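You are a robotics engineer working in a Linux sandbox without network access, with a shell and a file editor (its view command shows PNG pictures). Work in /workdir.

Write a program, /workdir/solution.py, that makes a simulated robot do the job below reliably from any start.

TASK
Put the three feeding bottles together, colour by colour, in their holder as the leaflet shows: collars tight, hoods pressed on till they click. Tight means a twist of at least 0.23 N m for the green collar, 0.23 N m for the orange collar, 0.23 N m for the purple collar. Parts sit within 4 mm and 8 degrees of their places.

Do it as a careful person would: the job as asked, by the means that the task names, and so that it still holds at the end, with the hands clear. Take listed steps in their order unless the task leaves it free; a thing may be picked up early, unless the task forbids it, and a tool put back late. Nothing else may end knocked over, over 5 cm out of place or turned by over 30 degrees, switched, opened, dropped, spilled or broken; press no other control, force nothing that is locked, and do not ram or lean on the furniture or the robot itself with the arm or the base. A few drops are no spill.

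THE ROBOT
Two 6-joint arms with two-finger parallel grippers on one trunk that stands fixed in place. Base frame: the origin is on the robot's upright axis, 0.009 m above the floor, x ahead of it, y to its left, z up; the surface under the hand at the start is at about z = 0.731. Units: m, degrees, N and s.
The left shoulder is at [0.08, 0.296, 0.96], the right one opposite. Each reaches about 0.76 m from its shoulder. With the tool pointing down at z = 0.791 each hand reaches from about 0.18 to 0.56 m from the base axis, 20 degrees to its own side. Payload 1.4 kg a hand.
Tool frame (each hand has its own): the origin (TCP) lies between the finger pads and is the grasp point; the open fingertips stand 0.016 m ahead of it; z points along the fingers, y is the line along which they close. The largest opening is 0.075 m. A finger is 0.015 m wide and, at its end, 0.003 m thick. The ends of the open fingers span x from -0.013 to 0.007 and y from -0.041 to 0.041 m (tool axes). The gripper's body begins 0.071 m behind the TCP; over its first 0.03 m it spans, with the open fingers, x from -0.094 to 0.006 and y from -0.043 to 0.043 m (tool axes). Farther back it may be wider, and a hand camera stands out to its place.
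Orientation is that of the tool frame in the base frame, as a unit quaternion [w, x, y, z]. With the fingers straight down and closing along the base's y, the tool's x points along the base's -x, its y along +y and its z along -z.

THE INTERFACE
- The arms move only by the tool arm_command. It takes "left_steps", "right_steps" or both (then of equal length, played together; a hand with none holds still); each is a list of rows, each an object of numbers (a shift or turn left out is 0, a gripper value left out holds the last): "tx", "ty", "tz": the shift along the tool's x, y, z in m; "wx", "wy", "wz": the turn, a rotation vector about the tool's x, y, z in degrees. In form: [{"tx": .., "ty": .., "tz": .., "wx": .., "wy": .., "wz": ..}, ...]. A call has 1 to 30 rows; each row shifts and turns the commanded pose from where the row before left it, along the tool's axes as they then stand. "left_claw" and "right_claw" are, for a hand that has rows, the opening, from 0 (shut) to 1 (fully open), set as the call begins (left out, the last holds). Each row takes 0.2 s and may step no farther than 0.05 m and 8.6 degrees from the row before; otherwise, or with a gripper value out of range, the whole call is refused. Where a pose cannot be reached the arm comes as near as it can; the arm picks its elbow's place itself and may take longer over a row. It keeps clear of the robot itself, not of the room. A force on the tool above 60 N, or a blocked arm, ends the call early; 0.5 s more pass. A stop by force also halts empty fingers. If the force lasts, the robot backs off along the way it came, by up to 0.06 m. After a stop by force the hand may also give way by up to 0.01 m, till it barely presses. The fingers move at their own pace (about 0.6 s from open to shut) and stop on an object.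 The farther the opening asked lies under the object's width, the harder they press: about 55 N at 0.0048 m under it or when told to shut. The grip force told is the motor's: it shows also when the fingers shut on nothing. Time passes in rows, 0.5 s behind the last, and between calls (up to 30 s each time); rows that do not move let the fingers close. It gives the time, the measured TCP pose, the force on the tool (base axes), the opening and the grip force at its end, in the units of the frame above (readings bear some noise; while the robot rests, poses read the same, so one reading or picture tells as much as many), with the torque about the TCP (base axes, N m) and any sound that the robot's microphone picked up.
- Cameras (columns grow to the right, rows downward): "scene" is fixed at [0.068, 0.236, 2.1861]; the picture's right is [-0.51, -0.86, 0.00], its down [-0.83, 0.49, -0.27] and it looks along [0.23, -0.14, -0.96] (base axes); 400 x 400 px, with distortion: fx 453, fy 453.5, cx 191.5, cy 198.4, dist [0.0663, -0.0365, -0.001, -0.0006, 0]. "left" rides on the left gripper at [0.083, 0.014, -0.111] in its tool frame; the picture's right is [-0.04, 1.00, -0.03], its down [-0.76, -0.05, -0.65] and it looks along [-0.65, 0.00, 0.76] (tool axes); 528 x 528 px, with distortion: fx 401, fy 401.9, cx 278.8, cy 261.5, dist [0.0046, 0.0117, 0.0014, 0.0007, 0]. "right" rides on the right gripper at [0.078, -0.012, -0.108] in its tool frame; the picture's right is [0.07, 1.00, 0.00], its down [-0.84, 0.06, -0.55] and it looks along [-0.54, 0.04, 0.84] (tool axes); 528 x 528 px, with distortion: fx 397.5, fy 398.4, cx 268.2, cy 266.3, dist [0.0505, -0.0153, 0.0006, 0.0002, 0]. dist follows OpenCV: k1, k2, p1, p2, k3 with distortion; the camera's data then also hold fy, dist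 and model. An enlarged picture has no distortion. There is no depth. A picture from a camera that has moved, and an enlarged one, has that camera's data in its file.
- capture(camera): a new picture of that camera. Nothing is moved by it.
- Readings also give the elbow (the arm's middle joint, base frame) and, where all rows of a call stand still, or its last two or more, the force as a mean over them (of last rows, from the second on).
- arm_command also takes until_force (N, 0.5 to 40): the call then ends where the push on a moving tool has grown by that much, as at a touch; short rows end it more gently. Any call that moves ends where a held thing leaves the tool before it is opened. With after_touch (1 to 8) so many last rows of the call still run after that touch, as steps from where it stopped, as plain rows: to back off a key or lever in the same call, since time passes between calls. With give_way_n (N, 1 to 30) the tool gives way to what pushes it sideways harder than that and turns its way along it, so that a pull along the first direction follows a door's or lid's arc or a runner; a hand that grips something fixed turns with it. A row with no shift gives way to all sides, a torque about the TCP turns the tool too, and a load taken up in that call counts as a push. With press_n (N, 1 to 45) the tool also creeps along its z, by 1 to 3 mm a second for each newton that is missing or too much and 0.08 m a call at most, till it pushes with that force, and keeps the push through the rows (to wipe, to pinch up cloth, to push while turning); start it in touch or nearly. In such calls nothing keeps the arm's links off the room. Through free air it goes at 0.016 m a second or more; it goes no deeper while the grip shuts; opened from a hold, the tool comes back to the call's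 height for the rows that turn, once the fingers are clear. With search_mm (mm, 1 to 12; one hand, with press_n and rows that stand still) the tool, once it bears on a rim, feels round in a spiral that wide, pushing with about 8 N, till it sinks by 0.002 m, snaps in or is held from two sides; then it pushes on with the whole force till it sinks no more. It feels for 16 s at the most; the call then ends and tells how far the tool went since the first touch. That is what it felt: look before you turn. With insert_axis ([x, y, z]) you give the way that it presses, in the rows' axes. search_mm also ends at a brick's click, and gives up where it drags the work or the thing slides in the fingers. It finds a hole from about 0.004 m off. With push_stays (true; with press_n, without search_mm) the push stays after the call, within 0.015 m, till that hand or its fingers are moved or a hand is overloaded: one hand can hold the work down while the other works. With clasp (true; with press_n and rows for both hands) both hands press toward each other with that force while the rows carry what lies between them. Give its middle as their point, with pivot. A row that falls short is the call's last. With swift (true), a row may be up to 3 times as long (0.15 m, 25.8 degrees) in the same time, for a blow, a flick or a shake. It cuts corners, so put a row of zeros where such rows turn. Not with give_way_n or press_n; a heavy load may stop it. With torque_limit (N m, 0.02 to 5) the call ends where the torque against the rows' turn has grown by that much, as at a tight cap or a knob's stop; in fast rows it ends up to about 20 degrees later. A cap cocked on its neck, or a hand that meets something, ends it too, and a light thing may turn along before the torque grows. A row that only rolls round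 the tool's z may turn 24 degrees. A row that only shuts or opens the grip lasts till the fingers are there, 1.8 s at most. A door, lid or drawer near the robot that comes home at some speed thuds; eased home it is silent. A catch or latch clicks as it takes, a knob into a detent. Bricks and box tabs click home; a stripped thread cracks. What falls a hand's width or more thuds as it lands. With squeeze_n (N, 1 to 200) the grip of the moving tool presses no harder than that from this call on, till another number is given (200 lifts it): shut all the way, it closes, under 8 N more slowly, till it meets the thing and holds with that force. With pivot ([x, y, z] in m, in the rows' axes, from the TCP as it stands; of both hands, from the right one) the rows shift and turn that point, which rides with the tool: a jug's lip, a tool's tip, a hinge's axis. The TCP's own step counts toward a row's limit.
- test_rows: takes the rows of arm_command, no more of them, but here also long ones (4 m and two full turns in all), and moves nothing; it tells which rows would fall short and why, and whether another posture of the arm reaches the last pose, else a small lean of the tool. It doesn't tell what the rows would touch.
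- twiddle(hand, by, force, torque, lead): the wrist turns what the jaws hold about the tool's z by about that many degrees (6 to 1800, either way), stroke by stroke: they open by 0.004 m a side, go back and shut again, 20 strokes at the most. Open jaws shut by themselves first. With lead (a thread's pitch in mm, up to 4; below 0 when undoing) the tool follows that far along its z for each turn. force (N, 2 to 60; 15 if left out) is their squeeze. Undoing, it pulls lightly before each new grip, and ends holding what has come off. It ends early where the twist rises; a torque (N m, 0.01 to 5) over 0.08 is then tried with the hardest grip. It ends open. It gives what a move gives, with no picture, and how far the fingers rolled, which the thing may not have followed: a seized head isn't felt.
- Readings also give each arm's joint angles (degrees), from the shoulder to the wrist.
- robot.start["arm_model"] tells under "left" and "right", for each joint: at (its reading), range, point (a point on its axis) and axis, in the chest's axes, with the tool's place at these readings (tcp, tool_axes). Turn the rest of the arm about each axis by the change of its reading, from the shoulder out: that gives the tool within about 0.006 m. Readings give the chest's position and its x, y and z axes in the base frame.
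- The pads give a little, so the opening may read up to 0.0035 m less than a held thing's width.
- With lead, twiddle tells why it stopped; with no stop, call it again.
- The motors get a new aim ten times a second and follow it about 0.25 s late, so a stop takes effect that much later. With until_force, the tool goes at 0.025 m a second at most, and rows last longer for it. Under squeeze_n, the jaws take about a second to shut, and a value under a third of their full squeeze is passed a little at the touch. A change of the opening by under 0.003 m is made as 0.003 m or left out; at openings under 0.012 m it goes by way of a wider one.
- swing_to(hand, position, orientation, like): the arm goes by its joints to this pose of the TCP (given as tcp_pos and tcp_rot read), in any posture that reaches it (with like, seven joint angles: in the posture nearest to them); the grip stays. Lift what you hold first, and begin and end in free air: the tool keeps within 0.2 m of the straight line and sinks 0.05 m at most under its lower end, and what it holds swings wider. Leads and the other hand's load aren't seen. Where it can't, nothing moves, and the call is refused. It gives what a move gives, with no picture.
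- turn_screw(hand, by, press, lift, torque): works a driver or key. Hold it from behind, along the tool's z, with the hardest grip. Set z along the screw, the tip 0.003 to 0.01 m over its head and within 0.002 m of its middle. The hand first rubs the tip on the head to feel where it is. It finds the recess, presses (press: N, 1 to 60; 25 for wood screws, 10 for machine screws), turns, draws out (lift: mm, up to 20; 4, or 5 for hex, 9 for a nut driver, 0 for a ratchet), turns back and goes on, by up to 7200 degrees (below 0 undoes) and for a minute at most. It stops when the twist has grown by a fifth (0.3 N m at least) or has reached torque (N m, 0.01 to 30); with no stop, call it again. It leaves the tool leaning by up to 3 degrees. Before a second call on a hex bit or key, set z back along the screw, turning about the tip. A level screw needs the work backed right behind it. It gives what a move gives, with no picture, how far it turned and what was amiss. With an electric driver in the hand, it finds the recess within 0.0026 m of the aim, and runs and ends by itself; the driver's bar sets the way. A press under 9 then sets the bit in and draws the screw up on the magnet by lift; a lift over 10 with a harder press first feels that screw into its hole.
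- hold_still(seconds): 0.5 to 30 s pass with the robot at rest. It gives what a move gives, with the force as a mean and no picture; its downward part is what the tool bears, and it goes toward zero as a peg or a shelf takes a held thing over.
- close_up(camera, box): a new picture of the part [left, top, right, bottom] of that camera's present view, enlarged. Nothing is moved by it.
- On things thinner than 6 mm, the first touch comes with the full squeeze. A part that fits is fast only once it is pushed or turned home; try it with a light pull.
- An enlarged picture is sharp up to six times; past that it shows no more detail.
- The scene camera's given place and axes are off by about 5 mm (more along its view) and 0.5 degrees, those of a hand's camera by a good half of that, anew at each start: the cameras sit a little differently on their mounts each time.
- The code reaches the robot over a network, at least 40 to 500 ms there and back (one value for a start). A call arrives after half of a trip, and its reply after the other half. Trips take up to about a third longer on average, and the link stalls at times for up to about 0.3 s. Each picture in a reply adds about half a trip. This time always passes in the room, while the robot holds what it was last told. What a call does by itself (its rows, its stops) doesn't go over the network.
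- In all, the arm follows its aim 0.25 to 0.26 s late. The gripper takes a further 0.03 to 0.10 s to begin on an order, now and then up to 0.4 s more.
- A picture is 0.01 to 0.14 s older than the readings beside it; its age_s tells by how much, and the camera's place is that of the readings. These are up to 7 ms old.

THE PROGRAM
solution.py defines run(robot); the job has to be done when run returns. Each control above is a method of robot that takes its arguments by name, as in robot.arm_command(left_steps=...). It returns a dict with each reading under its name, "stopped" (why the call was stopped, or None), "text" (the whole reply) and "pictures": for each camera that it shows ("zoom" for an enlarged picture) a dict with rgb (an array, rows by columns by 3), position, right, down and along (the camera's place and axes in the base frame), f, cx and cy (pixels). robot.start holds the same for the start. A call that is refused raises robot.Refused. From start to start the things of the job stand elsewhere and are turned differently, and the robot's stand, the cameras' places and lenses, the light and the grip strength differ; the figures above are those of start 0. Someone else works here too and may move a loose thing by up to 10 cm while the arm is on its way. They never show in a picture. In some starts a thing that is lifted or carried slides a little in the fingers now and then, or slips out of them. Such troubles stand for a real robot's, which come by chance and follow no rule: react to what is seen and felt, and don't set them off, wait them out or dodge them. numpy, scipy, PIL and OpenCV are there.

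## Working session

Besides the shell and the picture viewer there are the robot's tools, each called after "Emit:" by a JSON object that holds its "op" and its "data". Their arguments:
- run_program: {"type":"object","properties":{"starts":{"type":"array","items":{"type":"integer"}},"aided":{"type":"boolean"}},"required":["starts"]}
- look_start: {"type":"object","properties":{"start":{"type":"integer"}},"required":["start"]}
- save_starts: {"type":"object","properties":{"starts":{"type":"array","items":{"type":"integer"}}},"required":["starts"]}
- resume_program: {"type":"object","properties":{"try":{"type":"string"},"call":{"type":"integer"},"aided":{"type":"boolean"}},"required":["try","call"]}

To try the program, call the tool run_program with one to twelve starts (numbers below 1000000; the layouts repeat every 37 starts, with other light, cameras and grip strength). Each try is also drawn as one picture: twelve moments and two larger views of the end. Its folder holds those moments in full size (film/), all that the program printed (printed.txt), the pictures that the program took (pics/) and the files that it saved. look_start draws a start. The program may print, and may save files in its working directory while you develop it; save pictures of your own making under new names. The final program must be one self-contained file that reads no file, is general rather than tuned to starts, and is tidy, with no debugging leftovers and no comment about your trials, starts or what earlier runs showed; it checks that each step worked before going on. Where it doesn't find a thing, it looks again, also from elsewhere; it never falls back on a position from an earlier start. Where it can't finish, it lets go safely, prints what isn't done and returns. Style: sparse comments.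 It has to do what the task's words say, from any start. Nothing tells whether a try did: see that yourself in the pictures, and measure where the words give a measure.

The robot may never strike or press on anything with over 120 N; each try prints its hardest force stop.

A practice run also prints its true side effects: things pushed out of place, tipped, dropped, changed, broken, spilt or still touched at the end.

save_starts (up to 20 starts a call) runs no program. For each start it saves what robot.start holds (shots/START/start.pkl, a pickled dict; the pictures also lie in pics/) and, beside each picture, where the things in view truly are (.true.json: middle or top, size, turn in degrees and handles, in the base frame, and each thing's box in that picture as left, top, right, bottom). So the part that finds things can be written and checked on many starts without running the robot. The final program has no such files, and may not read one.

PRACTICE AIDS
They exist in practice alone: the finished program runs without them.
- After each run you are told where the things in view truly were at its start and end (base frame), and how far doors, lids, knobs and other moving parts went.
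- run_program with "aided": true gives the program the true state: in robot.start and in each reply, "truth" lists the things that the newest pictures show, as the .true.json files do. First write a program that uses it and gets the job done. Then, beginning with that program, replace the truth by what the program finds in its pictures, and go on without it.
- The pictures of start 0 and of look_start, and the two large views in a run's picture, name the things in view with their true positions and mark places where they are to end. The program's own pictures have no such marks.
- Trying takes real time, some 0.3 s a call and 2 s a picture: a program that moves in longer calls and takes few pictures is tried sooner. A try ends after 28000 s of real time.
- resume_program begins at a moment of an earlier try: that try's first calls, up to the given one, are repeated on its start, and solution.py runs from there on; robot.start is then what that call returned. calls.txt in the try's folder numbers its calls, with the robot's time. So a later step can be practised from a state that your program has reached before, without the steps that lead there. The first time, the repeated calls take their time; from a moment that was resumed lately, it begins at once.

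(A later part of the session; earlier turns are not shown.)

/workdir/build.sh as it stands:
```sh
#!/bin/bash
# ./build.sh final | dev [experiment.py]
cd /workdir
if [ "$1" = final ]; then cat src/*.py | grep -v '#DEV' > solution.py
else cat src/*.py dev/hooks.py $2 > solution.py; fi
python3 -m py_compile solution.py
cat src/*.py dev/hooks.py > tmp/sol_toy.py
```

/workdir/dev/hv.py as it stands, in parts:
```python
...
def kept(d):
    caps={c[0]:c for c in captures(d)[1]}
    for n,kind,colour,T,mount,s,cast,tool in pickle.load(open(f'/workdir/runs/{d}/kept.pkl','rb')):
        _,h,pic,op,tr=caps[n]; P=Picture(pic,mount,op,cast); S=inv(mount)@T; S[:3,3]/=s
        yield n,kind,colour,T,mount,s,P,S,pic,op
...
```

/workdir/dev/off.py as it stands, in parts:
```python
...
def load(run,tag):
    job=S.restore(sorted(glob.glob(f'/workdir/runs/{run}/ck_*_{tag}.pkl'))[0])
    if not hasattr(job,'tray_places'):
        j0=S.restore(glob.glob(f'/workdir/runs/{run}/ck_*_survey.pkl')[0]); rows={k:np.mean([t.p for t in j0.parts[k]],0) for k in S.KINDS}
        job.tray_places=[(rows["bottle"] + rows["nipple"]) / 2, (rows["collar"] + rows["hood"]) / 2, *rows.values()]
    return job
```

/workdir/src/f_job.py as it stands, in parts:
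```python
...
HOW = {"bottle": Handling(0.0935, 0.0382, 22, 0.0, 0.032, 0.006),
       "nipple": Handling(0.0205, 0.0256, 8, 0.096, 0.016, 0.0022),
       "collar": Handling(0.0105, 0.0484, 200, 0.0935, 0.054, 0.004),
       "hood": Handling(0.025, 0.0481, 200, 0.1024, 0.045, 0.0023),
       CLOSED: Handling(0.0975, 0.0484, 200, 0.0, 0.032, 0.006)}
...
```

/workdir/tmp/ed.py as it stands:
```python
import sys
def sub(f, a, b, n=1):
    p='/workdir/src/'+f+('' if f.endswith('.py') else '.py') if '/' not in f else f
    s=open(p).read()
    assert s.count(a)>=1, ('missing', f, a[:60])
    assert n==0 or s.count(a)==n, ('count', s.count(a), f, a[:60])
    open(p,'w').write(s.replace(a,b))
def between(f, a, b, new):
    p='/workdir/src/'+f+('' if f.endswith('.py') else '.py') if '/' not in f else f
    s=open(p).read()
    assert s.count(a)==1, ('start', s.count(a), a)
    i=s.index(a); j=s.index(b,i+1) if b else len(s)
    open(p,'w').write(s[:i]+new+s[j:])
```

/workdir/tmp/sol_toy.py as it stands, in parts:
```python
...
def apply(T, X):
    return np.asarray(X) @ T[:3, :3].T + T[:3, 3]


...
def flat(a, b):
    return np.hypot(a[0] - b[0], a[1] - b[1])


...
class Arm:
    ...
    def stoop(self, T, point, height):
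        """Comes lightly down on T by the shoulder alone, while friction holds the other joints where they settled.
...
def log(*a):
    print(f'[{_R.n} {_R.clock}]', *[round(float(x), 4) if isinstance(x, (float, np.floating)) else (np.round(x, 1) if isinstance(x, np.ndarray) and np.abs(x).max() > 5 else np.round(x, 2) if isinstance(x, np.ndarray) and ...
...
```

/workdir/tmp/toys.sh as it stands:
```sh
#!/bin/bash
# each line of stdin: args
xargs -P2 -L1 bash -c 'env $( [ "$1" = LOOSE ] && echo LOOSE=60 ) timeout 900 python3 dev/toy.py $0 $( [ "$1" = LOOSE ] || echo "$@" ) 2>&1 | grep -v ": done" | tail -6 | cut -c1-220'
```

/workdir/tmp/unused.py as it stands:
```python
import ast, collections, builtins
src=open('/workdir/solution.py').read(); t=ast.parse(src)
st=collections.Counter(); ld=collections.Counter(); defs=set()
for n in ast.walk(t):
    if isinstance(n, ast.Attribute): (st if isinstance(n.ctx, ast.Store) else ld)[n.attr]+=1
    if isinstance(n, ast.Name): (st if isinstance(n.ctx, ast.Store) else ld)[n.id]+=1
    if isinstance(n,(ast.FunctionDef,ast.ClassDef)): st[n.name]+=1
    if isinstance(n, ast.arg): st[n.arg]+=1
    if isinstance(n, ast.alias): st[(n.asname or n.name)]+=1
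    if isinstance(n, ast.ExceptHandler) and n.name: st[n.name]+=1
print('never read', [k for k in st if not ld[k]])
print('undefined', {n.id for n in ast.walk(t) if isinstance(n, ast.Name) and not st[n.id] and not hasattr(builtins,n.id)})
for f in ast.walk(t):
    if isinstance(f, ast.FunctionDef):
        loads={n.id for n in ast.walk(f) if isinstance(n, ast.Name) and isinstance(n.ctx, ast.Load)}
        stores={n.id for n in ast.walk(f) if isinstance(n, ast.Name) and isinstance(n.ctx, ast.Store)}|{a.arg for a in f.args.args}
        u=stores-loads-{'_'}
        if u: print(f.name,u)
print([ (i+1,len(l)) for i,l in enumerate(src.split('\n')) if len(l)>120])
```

```bash
cd /workdir; grep -v -E "\] (view|hunt|settle)" runs/054_start389/log.txt | cut -c1-200 | head -150
```

```text
[277 716.6] misfit nipple 0.3887 1.0 [-0.25 -1.07  0.2 ] [ 0.811 -0.737  0.   ]
[280 721.2] misfit nipple 0.2012 0.8523 [-0.8  1.9 10.3] [ 0.028 -0.62   0.   ]
[283 727.1] misfit nipple 0.3585 0.9451 [ 0.06 -2.23 -2.95] [-2.94  0.78  0.  ]
[286 731.6] misfit nipple 0.4042 0.9663 [-0.25 -1.96 -4.06] [-0.259 -0.081  0.   ]
[289 735.4] misfit orange bottle 0.919 0.8475 [-0.026  0.162 -0.128] [ 0.105 -0.221  0.   ]
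[292 739.3] misfit purple bottle 0.8393 0.8511 [0.001 0.162 0.088] [ 0.015 -0.16   0.   ]
[295 743.9] examine nipple 0.6442 0.7431 [ 0.609 -0.031  0.843] [-0.577 -0.012  0.817]
[298 752.2] examine nipple 0.8884 0.73 [ 0.601 -0.034  0.849] [-0.625 -0.331  0.706]
[298 752.2] examined nipple [ 0.602 -0.032  0.848] [-0.62  -0.334  0.71 ] [np.float64(0.31246854951503283), np.float64(0.3582942016613153)] 108.4
[298 752.2]    T nipple [0.515, 0.295] z0.734 yaw101.0 tilt0  nipple [0.59, -0.028] z0.825 yaw-53.0 tilt45  nipple [0.478, 0.112] z0.734 yaw-18.0 tilt0 
[298 752.2] stand up nipple [-0.62  -0.334  0.71 ] right 0.0307 [-0.49  0.87 -0.02  0.5   0.27 -0.82] [ 0.    0.    1.    0.46 -0.12  0.73]
[304 774.1] take [-0.223 -0.146  0.089] [ 1.1  1.9 15.6]
[310 795.4] shut 0.0277 gap 0.004 F [-1.  -0.4  1.8] M [ 0.05  0.   -0.03] open 21.3 7.3
[311 795.4]    T nipple [0.515, 0.295] z0.734 yaw101.0 tilt0  nipple [0.593, -0.024] z0.826 yaw-59.0 tilt43  nipple [0.478, 0.112] z0.734 yaw-18.0 tilt0 
[317 815.3] stoop [ 6.9  4.7 15.8] [-0.04  1.77 -0.68  0.48 -0.16 -0.15] [-1.5 -1.7  0.9]
[318 817.9] stoop [1.62 1.21 4.29] [-0.04  1.71 -0.97  0.6  -0.1  -0.16] [-2.4 -0.2  1. ]
[319 819.7] stoop [0.81 0.84 2.2 ] [-0.06  2.02 -0.7   0.42 -0.12 -0.24] [-4.4 -1.4  1.3]
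[320 821.3] stoop [0.81 0.74 2.  ] [-0.05  2.53 -0.75  0.47 -0.11 -0.25] [-2.3 -1.9  2.4]
[329 838.2] examine nipple 0.4699 0.5213 [ 0.584 -0.245  0.757] [0.    0.099 0.995]
[332 848.1] examine nipple 0.336 1.0 [ 0.596 -0.258  0.754] [-0.048 -0.116  0.992]
[335 857.6] examine nipple 0.8343 1.0 [ 0.456 -0.115  0.737] [-0.01 -0.    1.  ]
[338 864.5] examine nipple 0.8688 1.0 [ 0.456 -0.117  0.737] [-0.005 -0.012  1.   ]
[338 864.5] examined nipple [ 0.457 -0.116  0.735] [0. 0. 1.] [np.float64(0.29116445172321065), np.float64(0.3148009689776592)] -4.2895
[338 864.5]    T nipple [0.515, 0.295] z0.734 yaw101.0 tilt0  nipple [0.461, -0.104] z0.73 yaw-24.0 tilt0  nipple [0.478, 0.112] z0.734 yaw-18.0 tilt0 
[338 864.5] plan nipple 4.0
[338 864.5] hover right nipple [ 0.457 -0.116  0.735] 0.0 [ 26.9  30.3 129.8 -26.5   0.5  -3.2]
[344 880.0] take [ 0.134 -0.022  0.098] [-0.6 -0.1  7.5]
[349 898.1] shut 0.0278 gap 0.002 F [ 0.2 -0.2 -0.1] M [-0.01  0.01  0.02] open 21.7 5.7
[350 898.1]    T nipple [0.515, 0.295] z0.734 yaw101.0 tilt0  nipple [0.462, -0.104] z0.73 yaw-23.0 tilt0  nipple [0.478, 0.112] z0.734 yaw-18.0 tilt0 
[351 902.7] hover right nipple [ 0.597 -0.036  0.848] 0.0 [27.6 48.1 66.7 18.9  0.8 -2.9]
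[355 911.2]    T nipple [0.515, 0.295] z0.734 yaw101.0 tilt0  nipple [0.602, -0.023] z0.869 yaw-22.0 tilt0  nipple [0.478, 0.112] z0.734 yaw-18.0 tilt0 
[355 911.2] held nipple 0.4221 [ 0.816 -0.496 -0.377] [-0.185  0.01   0.156]
[355 911.2] held search 0.4304 [ 0.809 -0.571 -0.359] [-0.08   0.011  0.068]
[355 911.2] held soft 0.4562 -0.4729
[361 931.8] stoop [ 2.4  1.  14.9] [-0.02  1.43 -0.42  0.35  0.07 -0.15] [-1.6 -0.2 -0.2]
[362 934.2] stoop [ 0.92 -0.04  3.17] [-0.05  1.84 -0.55  0.53  0.21 -0.09] [-3.8 -1.5  1.5]
[363 936.0] stoop [0.64 0.45 3.16] [-0.11  2.26 -0.56  0.54  0.26 -0.04] [-2.2  0.   2. ]
[364 937.9] stoop [1.54 0.23 2.52] [ 0.    2.58 -0.48  0.67  0.06 -0.1 ] [-2.3 -1.3  2.1]
[365 939.5] stoop [ 2.64  0.43 -0.34] [ 0.03  2.65 -0.6   1.22  0.07 -0.12] [-3.5 -2.   3.1]
[369 946.0] release nipple 0.3177 -2.4083
[371 950.3] release nipple 0.3737 -4.5722
[373 954.5] release nipple 0.2602 -2.575
[375 958.7] release nipple 0.2957 -3.0937
[377 963.7] misfit nipple 0.3889 1.0 [-0.2  0.6 -5.2] [-1.45  0.53  0.  ]
[377 963.7] TROUBLE the nipple doesn't seem to sit right
[382 970.8] misfit nipple 0.3585 1.0 [ 0.2  0.2 -5.1] [ 0.175  0.607 -0.   ]
[385 974.6] misfit nipple 0.3834 0.7791 [ 0.1  1.  11.2] [-0.658 -0.748  0.   ]
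[388 979.7] misfit nipple 0.4171 0.8652 [-0.77 -2.94  1.81] [-1.02  0.25  0.  ]
[391 984.1] misfit nipple 0.4968 1.0 [-0.56 -0.49 -1.93] [ 1.41 -0.92  0.  ]
[394 988.0] misfit orange bottle 0.9248 0.8464 [-0.029  0.185  0.007] [ 0.107 -0.194  0.   ]
[397 991.8] misfit purple bottle 0.8375 0.8511 [-0.03   0.07   0.094] [-0.014 -0.089  0.   ]
[400 997.0] examine nipple 0.9338 0.9681 [ 0.605 -0.03   0.852] [-0.447 -0.299  0.843]
[403 1004.9] examine nipple 0.7022 1.0 [ 0.601 -0.033  0.856] [-0.45  -0.304  0.84 ]
[403 1004.9] examined nipple [ 0.604 -0.031  0.853] [-0.449 -0.301  0.841] [np.float64(0.3950295285916008), np.float64(0.6005240110931802)] 113.714
[403 1004.9]    T nipple [0.515, 0.295] z0.734 yaw101.0 tilt0  nipple [0.596, -0.026] z0.832 yaw-26.0 tilt33  nipple [0.478, 0.112] z0.734 yaw-18.0 tilt0 
[403 1004.9] stand up nipple [-0.449 -0.301  0.841] right 0.2282 [-0.51  0.86  0.04  0.67  0.42 -0.61] [-0.    0.    1.    0.46 -0.12  0.73]
[409 1030.3] take [ 0.822  0.592 -0.311] [-1.1  0.3  6.1]
[416 1055.1] shut 0.0277 gap 0.003 F [-0.2 -0.2 -0.3] M [ 0.   -0.02 -0.03] open 21.5 6.2
[417 1055.1]    T nipple [0.515, 0.295] z0.734 yaw101.0 tilt0  nipple [0.596, -0.027] z0.832 yaw-24.0 tilt33  nipple [0.478, 0.112] z0.734 yaw-18.0 tilt0 
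[424 1078.5] stoop [ 5.2  3.5 11.4] [-0.05  1.13 -0.05  0.12 -0.12 -0.21] [-2.  -1.8  0.2]
[425 1080.7] stoop [0.82 1.99 1.71] [-0.06  1.41  0.    0.13 -0.3  -0.18] [-1.3 -0.7  0.4]
[426 1082.2] stoop [0.26 1.44 0.24] [-0.04  1.61 -0.06  0.2  -0.25 -0.07] [-1.5 -0.2  2.5]
[435 1098.0] examine nipple 0.2319 1.0 [ 0.539 -0.272  0.756] [-0.037  0.019  0.999]
[438 1106.7] examine nipple 0.9512 1.0 [ 0.457 -0.116  0.737] [-0.007 -0.012  1.   ]
[441 1112.1] examine nipple 0.7241 1.0 [ 0.456 -0.115  0.737] [-0.009 -0.005  1.   ]
[441 1112.1] examined nipple [ 0.457 -0.115  0.736] [0. 0. 1.] [np.float64(0.3647983050175285), np.float64(0.38487492564602543)] -3.495
[441 1112.1]    T nipple [0.515, 0.295] z0.734 yaw101.0 tilt0  nipple [0.463, -0.103] z0.73 yaw-62.0 tilt0  nipple [0.478, 0.112] z0.734 yaw-18.0 tilt0 
[441 1112.1] plan nipple 4.16
[441 1112.1] hover right nipple [ 0.457 -0.115  0.736] 0.16 [ 22.6  31.6 126.7 -22.2  16.1  15.7]
[447 1133.0] take [-0.053 -0.058  0.073] [-1.7  0.8 11.3]
[452 1150.6] shut 0.0277 gap 0.003 F [0.7 0.  0.3] M [-0.06  0.    0.03] open 22.2 4.5
[453 1150.6]    T nipple [0.515, 0.295] z0.734 yaw101.0 tilt0  nipple [0.463, -0.103] z0.73 yaw-63.0 tilt0  nipple [0.478, 0.112] z0.734 yaw-18.0 tilt0 
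[454 1155.2] hover right nipple [ 0.596 -0.037  0.848] 0.04 [26.1 48.2 66.6 19.5  8.3  6. ]
[458 1164.4]    T nipple [0.515, 0.295] z0.734 yaw101.0 tilt0  nipple [0.598, -0.023] z0.865 yaw-72.0 tilt0  nipple [0.478, 0.112] z0.734 yaw-18.0 tilt0 
[458 1164.4] held nipple 0.4268 [ 0.81 -0.64 -1.07] [-0.2    0.064  0.167]
[458 1164.4] held search 0.4268 [ 0.81 -0.65 -1.08] [-0.176  0.07   0.147]
[458 1164.4] held soft 0.0315 -0.0326
[464 1184.7] stoop [ 1.6  1.7 15.8] [ 0.02  1.36 -0.25 -0.1   0.03 -0.25] [-2.6 -1.4  0.1]
[465 1187.3] stoop [0.3 0.9 5.9] [ 0.07  1.95 -0.17 -0.13 -0.06 -0.07] [-0.6 -0.3  0.5]
[466 1189.3] stoop [1.38 1.76 2.71] [ 0.03  2.13  0.04  0.18 -0.08 -0.15] [-2.8 -1.2  1.4]
[467 1191.0] stoop [3.18 2.35 1.87] [ 0.04  2.43 -0.14  0.89 -0.01 -0.11] [-1.8 -0.9  2.8]
[471 1197.4] release nipple 0.2688 -2.8861
[473 1201.7] release nipple 0.2954 -1.6304
[475 1205.9] release nipple 0.298 -2.9802
[477 1210.1] release nipple 0.3897 -1.2239
[479 1215.1] misfit nipple 0.3342 1.0 [ 0.16  2.21 -0.98] [-0.39  1.55  0.  ]
[479 1215.1] TROUBLE the nipple doesn't seem to sit right
[484 1222.1] misfit nipple 0.366 1.0 [ 0.32 -0.8  -1.45] [-0.42  1.46  0.  ]
[487 1225.9] misfit nipple 0.4147 1.0 [0.93 1.65 3.68] [ 2.68  1.07 -0.  ]
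[490 1231.0] misfit nipple 0.3887 0.9663 [-0.06 -2.33 -4.41] [-0.074  0.13   0.   ]
[493 1235.6] misfit nipple 0.5017 1.0 [ 0.14 -0.16 -4.9 ] [ 0.12  2.46 -0.  ]
[496 1239.4] misfit orange bottle 0.9161 0.8464 [-0.062  0.21  -0.291] [ 0.119 -0.265  0.   ]
[499 1243.4] misfit purple bottle 0.8556 0.85 [-0.038  0.108 -0.076] [-0.05  -0.106  0.   ]
[502 1247.8] examine nipple 0.7743 1.0 [ 0.596 -0.032  0.853] [-0.025 -0.252  0.967]
[505 1254.8] examine nipple 0.7618 1.0 [ 0.595 -0.032  0.853] [-0.013 -0.252  0.968]
[505 1254.8] examined nipple [ 0.596 -0.032  0.853] [-0.019 -0.252  0.968] [np.float64(0.2648255665285915), np.float64(0.29147548523459055)] 113.6382
[505 1254.8]    T nipple [0.515, 0.295] z0.734 yaw101.0 tilt0  nipple [0.599, -0.023] z0.838 yaw-71.0 tilt14  nipple [0.478, 0.112] z0.734 yaw-18.0 tilt0 
[505 1254.8] stand up nipple [-0.019 -0.252  0.968] right 2.7769 [-0.81  0.57  0.13  0.43  0.73 -0.53] [-0.    0.    1.    0.5   0.2   0.74]
[511 1298.1] take [ 1.02  0.7  -1.29] [ 5.1  2.6 10.7]
[523 1339.1] shut 0.0277 gap 0.004 F [1.1 1.5 0.2] M [-0.01  0.04  0.02] open 23.4 3.8
[524 1339.1]    T nipple [0.515, 0.295] z0.734 yaw101.0 tilt0  nipple [0.597, -0.023] z0.837 yaw-74.0 tilt15  nipple [0.478, 0.112] z0.734 yaw-18.0 tilt0 
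[540 1391.9] stoop [ 2.8  3.9 16.4] [ 0.07  1.63  0.41 -0.48  0.03 -0.1 ] [0.7 0.3 0.7]
[541 1394.5] stoop [-1.43  1.09  3.17] [-0.05  2.18 -0.03 -0.27  0.02 -0.04] [-0.7 -0.8  1.6]
[542 1396.4] stoop [-2.77 -0.29 -3.08] [-0.08  1.9   0.17 -0.39  0.06 -0.06] [-0.9 -1.1  1.2]
[554 1422.5] examine nipple 0.8123 1.0 [0.495 0.193 0.739] [-0.007  0.004  1.   ]
[557 1427.5] examine nipple 0.9746 1.0 [0.495 0.193 0.739] [-0.008  0.003  1.   ]
[557 1427.5] examined nipple [0.495 0.193 0.739] [0. 0. 1.] [np.float64(0.23017637620689999), np.float64(0.2191435990993399)] -0.0423
[557 1427.5]    T nipple [0.515, 0.295] z0.734 yaw101.0 tilt0  nipple [0.494, 0.202] z0.734 yaw-75.0 tilt0  nipple [0.478, 0.112] z0.734 yaw-18.0 tilt0 
[557 1427.5] plan nipple 5.7301
[557 1427.5] hover right nipple [0.495 0.193 0.739] 0.7379 [ 52.   70.6  50.8   7.8  -7.7 -11.4]
[563 1444.9] recapture nipple 0 0
[566 1449.1] recapture nipple 0 0
[566 1449.1] TROUBLE the nipple isn't where it was
[571 1457.2] misfit green bottle 0.8539 0.8357 [ 0.177 -0.122 -0.171] [ 0.138  0.088 -0.   ]
[574 1461.0] misfit orange bottle 0.9257 0.8464 [-0.129  0.35   0.272] [ 0.069 -0.173  0.   ]
[577 1465.0] misfit purple bottle 0.8912 0.8464 [-0.023 -0.1    0.061] [-0.089  0.119  0.   ]
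[585 1479.4] examine nipple 0.8903 1.0 [0.553 0.125 0.739] [-0.022  0.018  1.   ]
[588 1484.4] examine nipple 0.8686 1.0 [0.553 0.124 0.738] [-0.013  0.01   1.   ]
[588 1484.4] examined nipple [0.553 0.125 0.739] [0. 0. 1.] [np.float64(0.3345175147240362), np.float64(0.33930409941096595)] 0.0051
[588 1484.4]    T nipple [0.515, 0.295] z0.734 yaw101.0 tilt0  nipple [0.552, 0.136] z0.734 yaw-72.0 tilt0  nipple [0.478, 0.112] z0.734 yaw-18.0 tilt0 
[588 1484.4] plan nipple 11.8353
[588 1484.4] relay 1.2425 4.04 [ 0.413 -0.07   0.735]
[588 1484.4] hover left nipple [0.518 0.286 0.739] 0.64 [ -1.3  52.2  79.3  39.8  -7.2 -37.4]
[594 1505.7] take [-0.023  0.076 -0.025] [ 3.4 -0.2 13.4]
[596 1514.2] shut 0.0276 gap 0.004 F [-0.7 -0.2 -0.6] M [-0.01 -0.03  0.01] open 20.3 10.0
[597 1514.2]    T nipple [0.515, 0.294] z0.734 yaw100.0 tilt0  nipple [0.552, 0.136] z0.734 yaw-72.0 tilt0  nipple [0.478, 0.112] z0.734 yaw-18.0 tilt0 
[605 1540.6] stoop [ 3.3 -3.7 13. ] [ 0.13  0.54 -0.69  0.36  0.11  0.04] [ 0.7 -1.7  0.4]
[606 1543.1] stoop [ 3.2 -3.2 12.3] [ 0.08  2.03 -0.74  0.37  0.17  0.08] [-2.   0.3  0.9]
[607 1545.5] stoop [-0.2    0.73   0.894] [ 0.07  1.84 -0.66  0.29  0.11  0.12] [-0.2  0.1 -0.3]
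[611 1552.6] hover right nipple [ 0.413 -0.071  0.735] 0.0 [ 35.1  28.  133.9 -28.4   0.6  -3.3]
[619 1574.9] take [-0.088 -0.015  0.005] [-2.5 -2.5 11.2]
[625 1596.3] shut 0.0276 gap 0.004 F [-0.3  0.3  0.2] M [-0.02 -0.02  0.03] open 21.9 5.3
[626 1596.3]    T nipple [0.415, -0.059] z0.73 yaw105.0 tilt0  nipple [0.552, 0.136] z0.734 yaw-72.0 tilt0  nipple [0.478, 0.112] z0.734 yaw-18.0 tilt0 
[627 1601.0] hover right nipple [ 0.596 -0.037  0.847] 0.0 [27.6 47.6 67.9 18.4  0.9 -2.9]
[631 1609.5]    T nipple [0.599, -0.022] z0.863 yaw99.0 tilt0  nipple [0.552, 0.136] z0.734 yaw-72.0 tilt0  nipple [0.478, 0.112] z0.734 yaw-18.0 tilt0 
[631 1609.5] held nipple 0.64 [ 0.98 -1.07 -0.52] [-0.272  0.033  0.227]
[631 1609.5] held search 0.6181 [ 0.95 -1.09 -0.49] [-0.24   0.026  0.2  ]
[631 1609.5] held soft 0.4856 -0.5013
[637 1629.7] stoop [ 0.8  0.8 11.2] [ 0.05  0.5  -0.8   0.42 -0.17 -0.16] [-2.4 -1.1 -1. ]
[638 1631.9] stoop [ 0.5  1.6 10.8] [-0.09  1.59 -0.74  0.41  0.04 -0.11] [-2.4 -0.4 -1. ]
[639 1634.2] stoop [-0.33  0.75  1.72] [-0.03  1.93 -0.94  0.74 -0.05 -0.07] [-3.9 -2.3  1.2]
[643 1640.7] release nipple 0.6674 -1.6795
[645 1645.8] misfit nipple 0.6602 0.9485 [-0.244 -0.052  0.71 ] [ 0.644 -0.055  0.   ]
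[645 1645.8]    T holder [0.594, -0.107] z0.73 yaw-93.0 tilt0  bottle [0.598, -0.023] z0.739 yaw-116.0 tilt0  nipple [0.599, -0.023] z0.842 yaw98.0 tilt0  nipple [0.552, 0.136] z0.734 yaw-72.0 tilt0  
[645 1645.8] plan nipple 2.41
[645 1645.8] hover right nipple [0.478 0.101 0.739] 0.36 [ 48.1  63.8  56.7  27.6 -14.6 -32.2]
[651 1661.2] take [-0.001  0.015  0.034] [ 5.9  5.9 23.8]
[657 1682.6] shut 0.0276 gap 0.004 F [-1.2 -1.7 -0.3] M [-0.02 -0.02  0.02] open 21.3 5.8
[658 1682.6]    T nipple [0.599, -0.023] z0.842 yaw98.0 tilt0  nipple [0.552, 0.136] z0.734 yaw-72.0 tilt0  nipple [0.478, 0.111] z0.734 yaw-19.0 tilt0 
[659 1687.2] hover right nipple [ 0.591 -0.12   0.847] 0.0039 [20.  47.7 63.1 33.5  1.1 -2.8]
```

```bash
cd /workdir && grep -H "stand up nipple" runs/0[345]*/log.txt | sed 's/runs.//; s/.log.txt//' | cut -c1-110; grep -n '"nipple"' src/b_vision.py | cut -c1-200; grep -n -i -E "^(NIPPLE|BOTTLE|SHAPES)" -A2 src/b_vision.py | cut -c1-200; grep -n "keep(" src/*.py; cat > tmp/nipoff.py <<'E'
import glob,re,pickle,numpy as np
out=[]
for d in sorted(glob.glob('runs/04[469]_*')+glob.glob('runs/05[0134]_*')):
    try: K=pickle.load(open(d+'/kept.pkl','rb')); st,n0,calls=pickle.load(open(d+'/calls.pkl','rb'))
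    except Exception as e: continue
    L=open(d+'/log.txt').read().split('\n')
    for n,kind,col,T,mount,scale,cast,tool in K:
        if kind!='nipple': continue
        hov=[l for l in L if 'hover' in l and 'nipple' in l and int(l[1:].split()[0])<n][-1]
        seat=np.array(re.findall(r'\[([^\]]*)\]',hov)[1].split(),float)
        if seat[2]<.8: continue
        tr=calls[n-n0-1][2].get('truth') or []
        p=(tool@T@np.array([0,0,.02*scale,1]))[:3]
        nip=[np.array(x['centre']) for x in tr if 'nipple' in x['name']]; bot=[np.array(x['centre']) for x in tr if 'feeding' in x['name']]
        if not nip or not bot: continue
        a=min(nip,key=lambda c:np.linalg.norm(c-p)); b=min(bot,key=lambda c:np.linalg.norm(c[:2]-seat[:2]))
        if np.linalg.norm(a-p)>.03 or np.linalg.norm(b[:2]-seat[:2])>.03: continue
        e=((a-b)-(p-seat))[:2]*1000; y=tool[:2,1]/np.linalg.norm(tool[:2,1]); o=np.array([y[1],-y[0]])
        dz=((a[2]-b[2])-(p[2]-seat[2]+(.096-.0495)*scale))*1000
        soft=[float(l.split()[4]) for l in L if l.startswith(f'[{n} ') and 'held soft' in l]
        out.append((e@o,e@y,dz,scale,soft[0] if soft else 0))
        if d[-3:] in('389','315','130','123'): print(d,n,np.round(out[-1],2))
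o=np.array(out); print(len(o),o.mean(0).round(2),o.std(0).round(2)); print(np.corrcoef(o.T).round(2))
E
python3 tmp/nipoff.py
```

```text
031_start18:[618 1428.4] stand up nipple [ 0.898  0.003 -0.441] left -45 40 inf
031_start18:[629 1442.7] stand up nipple [ 0.898  0.003 -0.441] left -45 40 inf
031_start18:[640 1457.2] stand up nipple [ 0.898  0.003 -0.441] left -45 40 inf
031_start18:[651 1471.8] stand up nipple [ 0.898  0.003 -0.441] left -45 40 inf
031_start18:[662 1486.8] stand up nipple [ 0.898  0.003 -0.441] left -45 40 inf
031_start18:[673 1501.6] stand up nipple [ 0.898  0.003 -0.441] left -45 40 inf
031_start18:[684 1516.6] stand up nipple [ 0.898  0.003 -0.441] left -45 40 inf
031_start18:[695 1531.0] stand up nipple [ 0.898  0.003 -0.441] left -45 40 inf
040_start19:[368 831.1] stand up nipple [-0.656 -0.264  0.707] right 45 -4 0.284
040_start28:[251 502.6] stand up nipple [ 0.603 -0.212 -0.769] left -45 -8 inf
040_start28:[262 516.0] stand up nipple [ 0.603 -0.212 -0.769] left -45 -8 inf
040_start28:[273 530.1] stand up nipple [ 0.603 -0.212 -0.769] left -45 -8 inf
040_start28:[284 544.0] stand up nipple [ 0.603 -0.212 -0.769] left -45 -8 inf
040_start28:[295 558.0] stand up nipple [ 0.603 -0.212 -0.769] left -45 -8 inf
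040_start28:[306 572.1] stand up nipple [ 0.603 -0.212 -0.769] left -45 -8 inf
040_start28:[317 586.1] stand up nipple [ 0.603 -0.212 -0.769] left -45 -8 inf
044_start28:[282 580.9] stand up nipple [-0.08   0.621 -0.779] left 15 -36 126.9571
044_start28:[392 849.0] stand up nipple [ 0.563  0.815 -0.139] left 39 -80 62.038
044_start28:[600 1339.1] stand up nipple [ 0.997  0.058 -0.048] right -6 -32 87.4566
044_start28:[840 1897.0] stand up nipple [ 0.799  0.585 -0.138] right -6 4 95.0094
049_start123:[299 574.6] stand up nipple [-0.516  0.457  0.724] left 0.0021 [ 0.67  0.74  0.01  0.18 -0.15 -0.
051_start315:[292 581.5] stand up nipple [-0.704 -0.15   0.694] left 0.0 [-0.21  0.98  0.    0.89  0.19 -0.41]
051_start315:[417 816.1] stand up nipple [-0.196 -0.031  0.98 ] right 0.5305 [-0.    1.    0.03  0.66  0.03 -0
051_start315:[656 1301.4] stand up nipple [ 0.501  0.789 -0.356] left 22.9445 [ 0.86 -0.48  0.16 -0.22 -0.63 -
054_start389:[298 752.2] stand up nipple [-0.62  -0.334  0.71 ] right 0.0307 [-0.49  0.87 -0.02  0.5   0.27 -0
054_start389:[403 1004.9] stand up nipple [-0.449 -0.301  0.841] right 0.2282 [-0.51  0.86  0.04  0.67  0.42 -
054_start389:[505 1254.8] stand up nipple [-0.019 -0.252  0.968] right 2.7769 [-0.81  0.57  0.13  0.43  0.73 -
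80:    "nipple": Shape([(0, 0), (13, 0), (13, 4), (18.5, 4), (18.5, 6), (12.8, 6), (12.8, 17), (12.2, 21), (10.5, 24.4),
76:SHAPES = {
77-    "ring": Shape([(28, 0), (32, 0), (32, 22), (30.5, 22), (25.5, 19), (25.5, 0), (28, 0)], creases=(2, 4)),
78-    "bottle": Shape([(0, 0), (23.2, 0), (25, 1.8), (25, 54), (25, 71.9), (25, 73.7), (19.1, 84.2), (19.1, 100),
src/f_job.py:135:        self.snap(arm); keep(self, arm, thing, arm.load.T)  #DEV
src/f_job.py:153:        keep(self, arm, thing, was)  #DEV
runs/049_start123 229 [-0.3   0.26 -4.06  1.07 -0.29]
runs/049_start123 240 [-0.45 -0.26 -4.63  1.07  0.16]
runs/049_start123 250 [-0.53 -0.85 -3.52  1.07  0.08]
runs/049_start123 309 [-0.4   1.14 -1.59  1.07  0.  ]
runs/049_start123 346 [-0.15  0.36 -1.02  1.07  0.14]
runs/049_start123 370 [ 0.12 -0.52 -0.36  1.07  0.39]
runs/049_start123 400 [-0.7   0.3   0.04  1.07  0.45]
runs/049_start130 242 [ 5.65  0.3  -0.32  1.08  0.06]
runs/049_start130 329 [-0.87 -0.04  1.37  1.08 -0.86]
runs/049_start130 386 [ 0.38 -0.11 -0.59  1.08  0.15]
runs/051_start315 247 [ 5.03  0.24 -0.59  1.08 -0.28]
runs/051_start315 305 [-1.1  -1.04 -2.96  1.08  0.  ]
runs/051_start315 370 [ 3.    0.47 -1.09  1.08 -0.29]
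runs/051_start315 427 [ 0.05  1.07 -0.64  1.08  0.  ]
runs/051_start315 463 [ 3.09  0.52 -0.44  1.08 -0.43]
runs/051_start315 521 [-0.19  0.16  0.5   1.08 -0.92]
runs/051_start315 672 [ 3.78 -0.97 -1.63  1.08  0.  ]
runs/051_start315 713 [ 1.38  0.62 -0.15  1.08 -0.48]
runs/053_start389 250 [ 5.13 -0.59 -2.4   1.08  1.1 ]Traceback (most recent call last):
  File "/workdir/tmp/nipoff.py", line 9, in <module>
    hov=[l for l in L if 'hover' in l and 'nipple' in l and int(l[1:].split()[0])<n][-1]
        ~~~~~~~~~~~~~~~~~~~~~~~~~~~~~~~~~~~~~~~~~~~~~~~~~~~~~~~~~~~~~~~~~~~~~~~~~~~~^^^^
IndexError: list index out of range
```

```bash
cd /workdir && python3 - <<'E'
s=open('tmp/nipoff.py').read()
s=s.replace("<n][-1]\n","<n]\n        if not hov: continue\n        hov=hov[-1]\n")
s=s.replace("out.append((e@o,e@y,dz,scale,soft[0] if soft else 0))","if not soft: continue\n        out.append((e@o,e@y,dz,scale,soft[0],np.degrees(np.arccos(-tool[2,2]))))")
s=s.replace("if d[-3:] in('389','315','130','123'): print(d,n,np.round(out[-1],2))","if out[-1][5]>33 or abs(out[-1][0])>1.8: print(d,n,hov.split()[3],np.round(out[-1],1))")
s="import numpy as np;np.set_printoptions(suppress=True)\n"+s
open('tmp/nipoff.py','w').write(s)
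E
python3 tmp/nipoff.py; grep -h -A2 "scale\*232" runs/053_start389/log.txt runs/051_start315/log.txt runs/049_start130/log.txt | cut -c1-330
```

```text
runs/044_start0 155 left [-9.8 -7.8 -0.1  1.   0.1 10.3]
runs/044_start1 266 right [ 0.1  0.8  0.5  1.1  0.4 44.5]
runs/044_start15 213 left [-0.1 -0.2 -0.4  0.9  0.5 40.8]
runs/044_start17 207 left [-0.7  0.3  1.   0.9 -0.1 35.4]
runs/044_start3 225 left [-0.7 -0.7 -0.2  1.1 -0.3 40. ]
runs/044_start3 253 right [ 0.2  0.4 -0.1  1.1 -0.2 39.8]
runs/044_start34 206 left [ 0.6 -0.2 -0.4  1.   0.1 34.5]
runs/044_start35 196 left [ 0.7  0.3  0.8  1.  -0.8 34.6]
runs/044_start35 223 left [ 0.1 -0.5  0.4  1.  -0.3 40.6]
runs/044_start35 237 left [ 1.7  0.3  0.   1.  -0.1 39.9]
runs/046_start1 171 left [ 1.5  0.2  0.3  1.1 -0.2 45.5]
runs/046_start2 243 left [-0.6  0.1  0.4  1.1 -0.2 34.8]
runs/046_start21 163 left [ 0.2 -0.   1.   0.9 -0.7 34.9]
runs/046_start21 187 left [ 0.9 -0.3  1.3  0.9 -0.7 40.3]
runs/046_start34 212 left [ 0.1  0.7 -0.6  1.   0.3 35. ]
runs/046_start6 178 left [-0.1 -0.3  0.8  1.   0.1 35.6]
runs/046_start6 213 right [ 2.2  0.2 -0.6  1.  -0.4 39.8]
runs/049_start126 234 left [-0.  -0.4 -0.1  0.9 -0.1 40. ]
runs/049_start126 248 left [-0.3 -0.3 -0.2  0.9  0.  39.3]
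runs/049_start130 242 right [ 5.6  0.3 -0.3  1.1  0.1 44.3]
runs/049_start131 163 left [-2.8  1.4  0.8  1.   1.6 10.1]
runs/049_start181 247 left [-0.1 -0.6  0.8  0.9 -0.3 35.9]
runs/049_start239 218 left [-1.4 -0.7  0.8  0.9  0.4 34.5]
runs/049_start240 227 right [-0.5  0.1  0.6  1.  -0.2 34.5]
runs/049_start240 254 right [-0.7  0.3  0.8  1.  -0.5 40.3]
runs/049_start247 286 left [-0.  -0.2 -0.1  1.  -0.4 41. ]
runs/049_start247 346 right [-0.9  1.1 -0.7  1.   0.1 34.5]
runs/049_start253 167 left [-0.4 -0.9 -3.1  1.   3.  40.3]
runs/049_start257 222 left [-0.3 -0.4  0.5  1.  -0.5 34.6]
runs/049_start257 249 left [-1.6 -0.8  0.9  1.  -0.6 39.7]
runs/051_start181 210 right [ 0.2  0.3 -0.7  0.9  0.1 35.1]
runs/051_start297 189 left [ 1.4 -1.   0.2  1.1 -0.  45.7]
runs/051_start297 255 right [-0.5 -0.3  0.1  1.1 -0.  35.4]
runs/051_start302 193 left [-0.1 -0.4 -0.2  1.   0.  34.2]
runs/051_start302 228 right [ 1.4  1.2 -0.1  1.  -0.5 40.3]
runs/051_start311 245 left [ 1.1 -0.7  0.6  0.9 -0.3 40.9]
runs/051_start311 259 left [ 0.5 -0.7  0.7  0.9 -0.2 39.6]
runs/051_start315 247 right [ 5.   0.2 -0.6  1.1 -0.3 44.1]
runs/051_start315 370 right [ 3.   0.5 -1.1  1.1 -0.3 40.1]
runs/051_start315 463 right [ 3.1  0.5 -0.4  1.1 -0.4 39.8]
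runs/051_start315 713 right [ 1.4  0.6 -0.2  1.1 -0.5 45. ]
runs/051_start329 221 right [ 0.2 -0.3  1.   0.9 -0.8 34.5]
runs/051_start330 221 left [-0.9 -0.6 -0.4  1.  -0.2 35.5]
runs/053_start389 250 right [ 5.1 -0.6 -2.4  1.1  1.1 44. ]
runs/054_start389 355 right [ 2.4  0.1 -1.9  1.1  0.5 40.1]
runs/054_start389 458 right [ 1.9 -0.3 -1.4  1.1  0.  39.6]
runs/054_start389 631 right [ 1.4 -1.3 -1.8  1.1  0.5 39.5]
runs/054_start389 722 right [ 2.  -1.6 -1.4  1.1  0.4 29.8]
154 [ 0.05  0.06 -0.02  1.    0.02 23.54] [ 1.38  0.9   1.18  0.05  0.63 12.5 ]
[[ 1.    0.34 -0.15  0.33 -0.11  0.38]
 [ 0.34  1.    0.2   0.08 -0.13 -0.03]
 [-0.15  0.2   1.   -0.2  -0.61  0.01]
 [ 0.33  0.08 -0.2   1.   -0.12  0.07]
 [-0.11 -0.13 -0.61 -0.12  1.   -0.09]
 [ 0.38 -0.03  0.01  0.07 -0.09  1.  ]]
[70 133.6] scale*232 250.3333 [0.249] tray z 0.7403 views 21 [7, 7, 5, 2, 6, 5, 6, 5, 3, 3, 8, 8, 5, 7, 6, 8, 7, 5, 8, 3, 5]
[70 133.6] left off [-0.39 -0.11 -2.01 -1.64 -2.42 -1.61] base [-10.2   2.7   5.2] [ 0.036 -0.27  -0.016] sag [0.06 0.37] mount [-0.92 -0.03  1.81] [0.074 0.128 0.   ] tips 9 [-1.09 -0.11  1.66] [0.148 0.079 0.313]
[70 133.6] right off [-0.7  1.  -2.8  7.6 -1.   1.8] base [10.2 -2.7 -4.1] [-0.344 -0.495 -0.028] sag [-0.01  0.79] mount [0.73 1.   2.46] [0.204 0.467 0.243] tips 10 [0.91 1.81 2.7 ] [0.169 0.083 0.335]
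--
[72 106.2] scale*232 249.9375 [0.249] tray z 0.7395 views 22 [6, 6, 3, 3, 5, 3, 5, 6, 5, 3, 3, 5, 7, 7, 7, 5, 6, 6, 5, 7, 6, 4]
[72 106.2] left off [-0.43 -0.46 -0.86 -2.51 -2.33 -1.03] base [-10.    2.3   6.2] [-0.053 -0.327 -0.017] sag [0.07 0.39] mount [-2.78 -2.36  3.7 ] [ 0.207  0.006 -0.087] tips 11 [-2.89 -2.67  3.45] [0.053 0.043 0.15 ]
[72 106.2] right off [-0.7  0.8 -2.8  7.7 -1.1  1.6] base [10.  -2.2 -4.9] [-0.227 -0.413 -0.027] sag [0.01 0.77] mount [ 0.65 -0.41  1.74] [ 0.218  0.119 -0.076] tips 9 [ 1.03 -0.55  1.86] [1.1  0.14 0.42]
--
[72 103.9] scale*232 250.687 [0.249] tray z 0.7406 views 22 [6, 6, 4, 3, 4, 3, 5, 7, 5, 3, 3, 5, 6, 6, 5, 3, 5, 6, 6, 6, 3, 3]
[72 103.9] left off [-0.54 -0.64 -1.84 -1.62 -2.59 -1.37] base [-9.7  4.   5.5] [ 0.123 -0.108 -0.021] sag [0.08 0.38] mount [-3.07 -1.63 -0.5 ] [ 0.07   0.076 -0.04 ] tips 11 [-2.77 -1.82 -0.78] [0.035 0.033 0.118]
[72 103.9] right off [-0.5  0.8 -3.   8.  -1.3  1.5] base [ 9.7 -3.9 -4.5] [-0.12  -0.345 -0.022] sag [0.01 0.7 ] mount [ 2.49  0.76 -0.23] [ 0.238  0.07  -0.028] tips 10 [ 3.05  0.75 -0.2 ] [2.93 0.77 3.11]
```

```bash
cd /workdir && ./build.sh final && cp tmp/final_v3.py solution.py && diff -r tmp/src_v9 src; python3 - <<'E'
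import re,numpy as np
exec(open('tmp/nipstat.py').read().split('print(len(rows))')[0])
v=[(round(float(np.hypot(*r['st'][:2])),1),r['st'][2],r['run'],r['tr']) for r in rows if r['st'] and r['rel']]
print(len(v)); print(*sorted(v)[-12:],sep='\n')
E
grep -n "def lay_in" -A8 src/f_job.py; grep -n "def lower" -A20 src/f_job.py; sed -n 78,79p src/b_vision.py
```

```text
diff -r tmp/src_v9/e_look.py src/e_look.py
69c69
<         for path in self.routes(arm, arm.cal.joints(T) - arm.droop):
---
>         for path in self.routes(arm, np.clip(arm.cal.joints(T) - arm.droop, LOW - SPARE, HIGH + SPARE)):
286c286
<         for turn, tilt in ((-40, 10), (40, 10), (0, 35), (0, -5)):
---
>         for turn, tilt in np.roll([(-40, 10), (40, 10), (0, 35), (0, -5)], -max(self.troubles - 1, 0), 0):
298a299,302
>         (view, weaker), (other, better) = sorted(sights, key=lambda s: s[1].quality)
>         again = self.likeliest(view, thing, other.placed(better.T), riders)
>         if again.quality > weaker.quality:
>             sights = [(view, again), (other, better)]
323c327,328
<         if thing.level == HOLDER and self.examine(self.viewer(last), thing, thing.T, riders):
---
>         perched = any(flat(last, stack[0].p) < 0.03 for stack in self.stacks)
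>         if perched and self.examine(self.viewer(last), thing, thing.T, riders):
diff -r tmp/src_v9/f_job.py src/f_job.py
323c323
<         if cost > 9:
---
>         if cost > (7 if thing.kind == "nipple" else 9):
144
(1.3, -2.2, '046_start4', '')
(1.3, -1.4, '049_start257', '')
(1.3, -0.5, '044_start5', '')
(1.3, -0.5, '046_start14', '')
(1.4, -1.0, '051_start300', '')
(1.4, -0.9, '049_start239', '')
(1.4, -0.6, '051_start330', '')
(1.4, 1.9, '051_start297', '')
(1.5, -0.4, '046_start28', '')
(1.6, -1.3, '051_start297', '')
(1.6, -0.7, '046_start11', '')
(2.8, 1.5, '051_start315', '')
369:    def lay_in(self, arm, T):
370-        """Lays a nipple into a bottle's mouth without pushing it; tells whether it went in."""
371-        inside = arm.stoop(T, arm.load.T[:3, 3], 0.015) < HOW["nipple"].proud
372-        arm.relax()
373-        return inside
374-
375-    def push_in(self, arm, T):
376-        """Works a part down into its place with a light push; tells whether it went in."""
377-        how, p = HOW[arm.load.thing.kind], (T @ arm.load.T)[:3, 3]
409:    def lower(self, arm, stack):
410-        """Brings the load down on a stack, and gives the tool's pose there."""
411-        thing = arm.load.thing
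412-        height = HOW[thing.kind].way * self.world.scale + 0.008
413-        R = self.hover(arm, thing, arm.load.T, self.seat(stack, thing), height)
414-        side = arm.tool[:3, 1] * [1, 1, 0]
415-        for out, aside in ((0, 0), (-1.5, 0), (1.5, 0), (0, 2), (0, -2))[:5 if thing.kind == "nipple" else 2]:
416-            self.regard_load(arm, self.look(arm))
417-            if not self.sight(arm, stack if stack[1:] else sum(self.stacks, []) + stack):
418-                raise Trouble(f"the place for the {thing} isn't where it was")
419-            T = pose(self.seat(stack, thing) + (out * np.cross(side, UP) + aside * side) / 1000, R) @ inv(arm.load.T)
420-            if {"nipple": self.lay_in, "hood": self.hook_on}.get(thing.kind, self.push_in)(arm, T):
421-                return T
422-            self.snap(arm); brief(thing.kind[-6:], stack[0].colour + ' feed')  #DEV
423-            arm.follow(arm.ramp(arm.aim_for(pose(UP * 0.015) @ arm.tool), 4))
424-            arm.glide(pose(UP * height) @ T, 0.008)
425-        raise Trouble(f"the {thing} doesn't go down into its place")
426-
427-    def press_home(self, arm, T):
428-        """Presses a hood down harder and harder till it clicks; what the arm can't keep up, it gives as a shove."""
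429-        stalls = 0
    "bottle": Shape([(0, 0), (23.2, 0), (25, 1.8), (25, 54), (25, 71.9), (25, 73.7), (19.1, 84.2), (19.1, 100),
                     (15.9, 100), (15.9, 85), (0, 85)], painted=(3,), creases=(8,)),
```

```bash
cd /workdir/tmp && cat > e_new2.py <<'E'
from ed import *
sub('f_job', '''tells whether it went in."""
        inside = arm.stoop(T, arm.load.T[:3, 3], 0.015) < HOW["nipple"].proud
''', '''tells whether it went in without skidding."""
        foot = arm.load.T[:3, 3]
        inside = arm.stoop(T, foot, 0.015) < HOW["nipple"].proud and flat(apply(arm.tool, foot), apply(T, foot)) < 0.002
''')
sub('f_job', '''        side = arm.tool[:3, 1] * [1, 1, 0]
        for out, aside in ((0, 0), (-1.5, 0), (1.5, 0), (0, 2), (0, -2))[:5 if thing.kind == "nipple" else 2]:
''', '''        side, shifts = arm.tool[:3, 1] * [1, 1, 0], [(0, 0), (-1.5, 0)]
        if thing.kind == "nipple":
            # On the rim the soft wrist lets a nipple skid outward, so a second attempt is aimed a little short.
            shifts = np.array(shifts + [(-3, 0), (2, 0), (0, 2), (0, -2)]) - [min(self.troubles, 1.5), 0]
        for out, aside in shifts:
''')
E
python3 e_new2.py && cd .. && ./build.sh final && python3 tmp/unused.py | tail -2 && ./build.sh dev && (printf '%s\n' 19 13 | tmp/toys.sh)
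```

```text
press_home {'self'}
[]
the green collar is tight at 0.39 N m
the orange collar is tight at 0.39 N m
the purple collar is tight at 0.39 N m
toy ['13'] OK hits 0 clock 1356 real 89 unused []
the green collar is tight at 0.39 N m
the orange collar is tight at 0.39 N m
the purple collar is tight at 0.39 N m
toy ['19'] OK hits 0 clock 1583 real 113 unused []
```

```bash
cd /workdir && ./build.sh dev && diff -r tmp/src_v9 src | grep -c '^>' && ls runs | tail -3
```

```text
17
toy5
toy7
toy9
```

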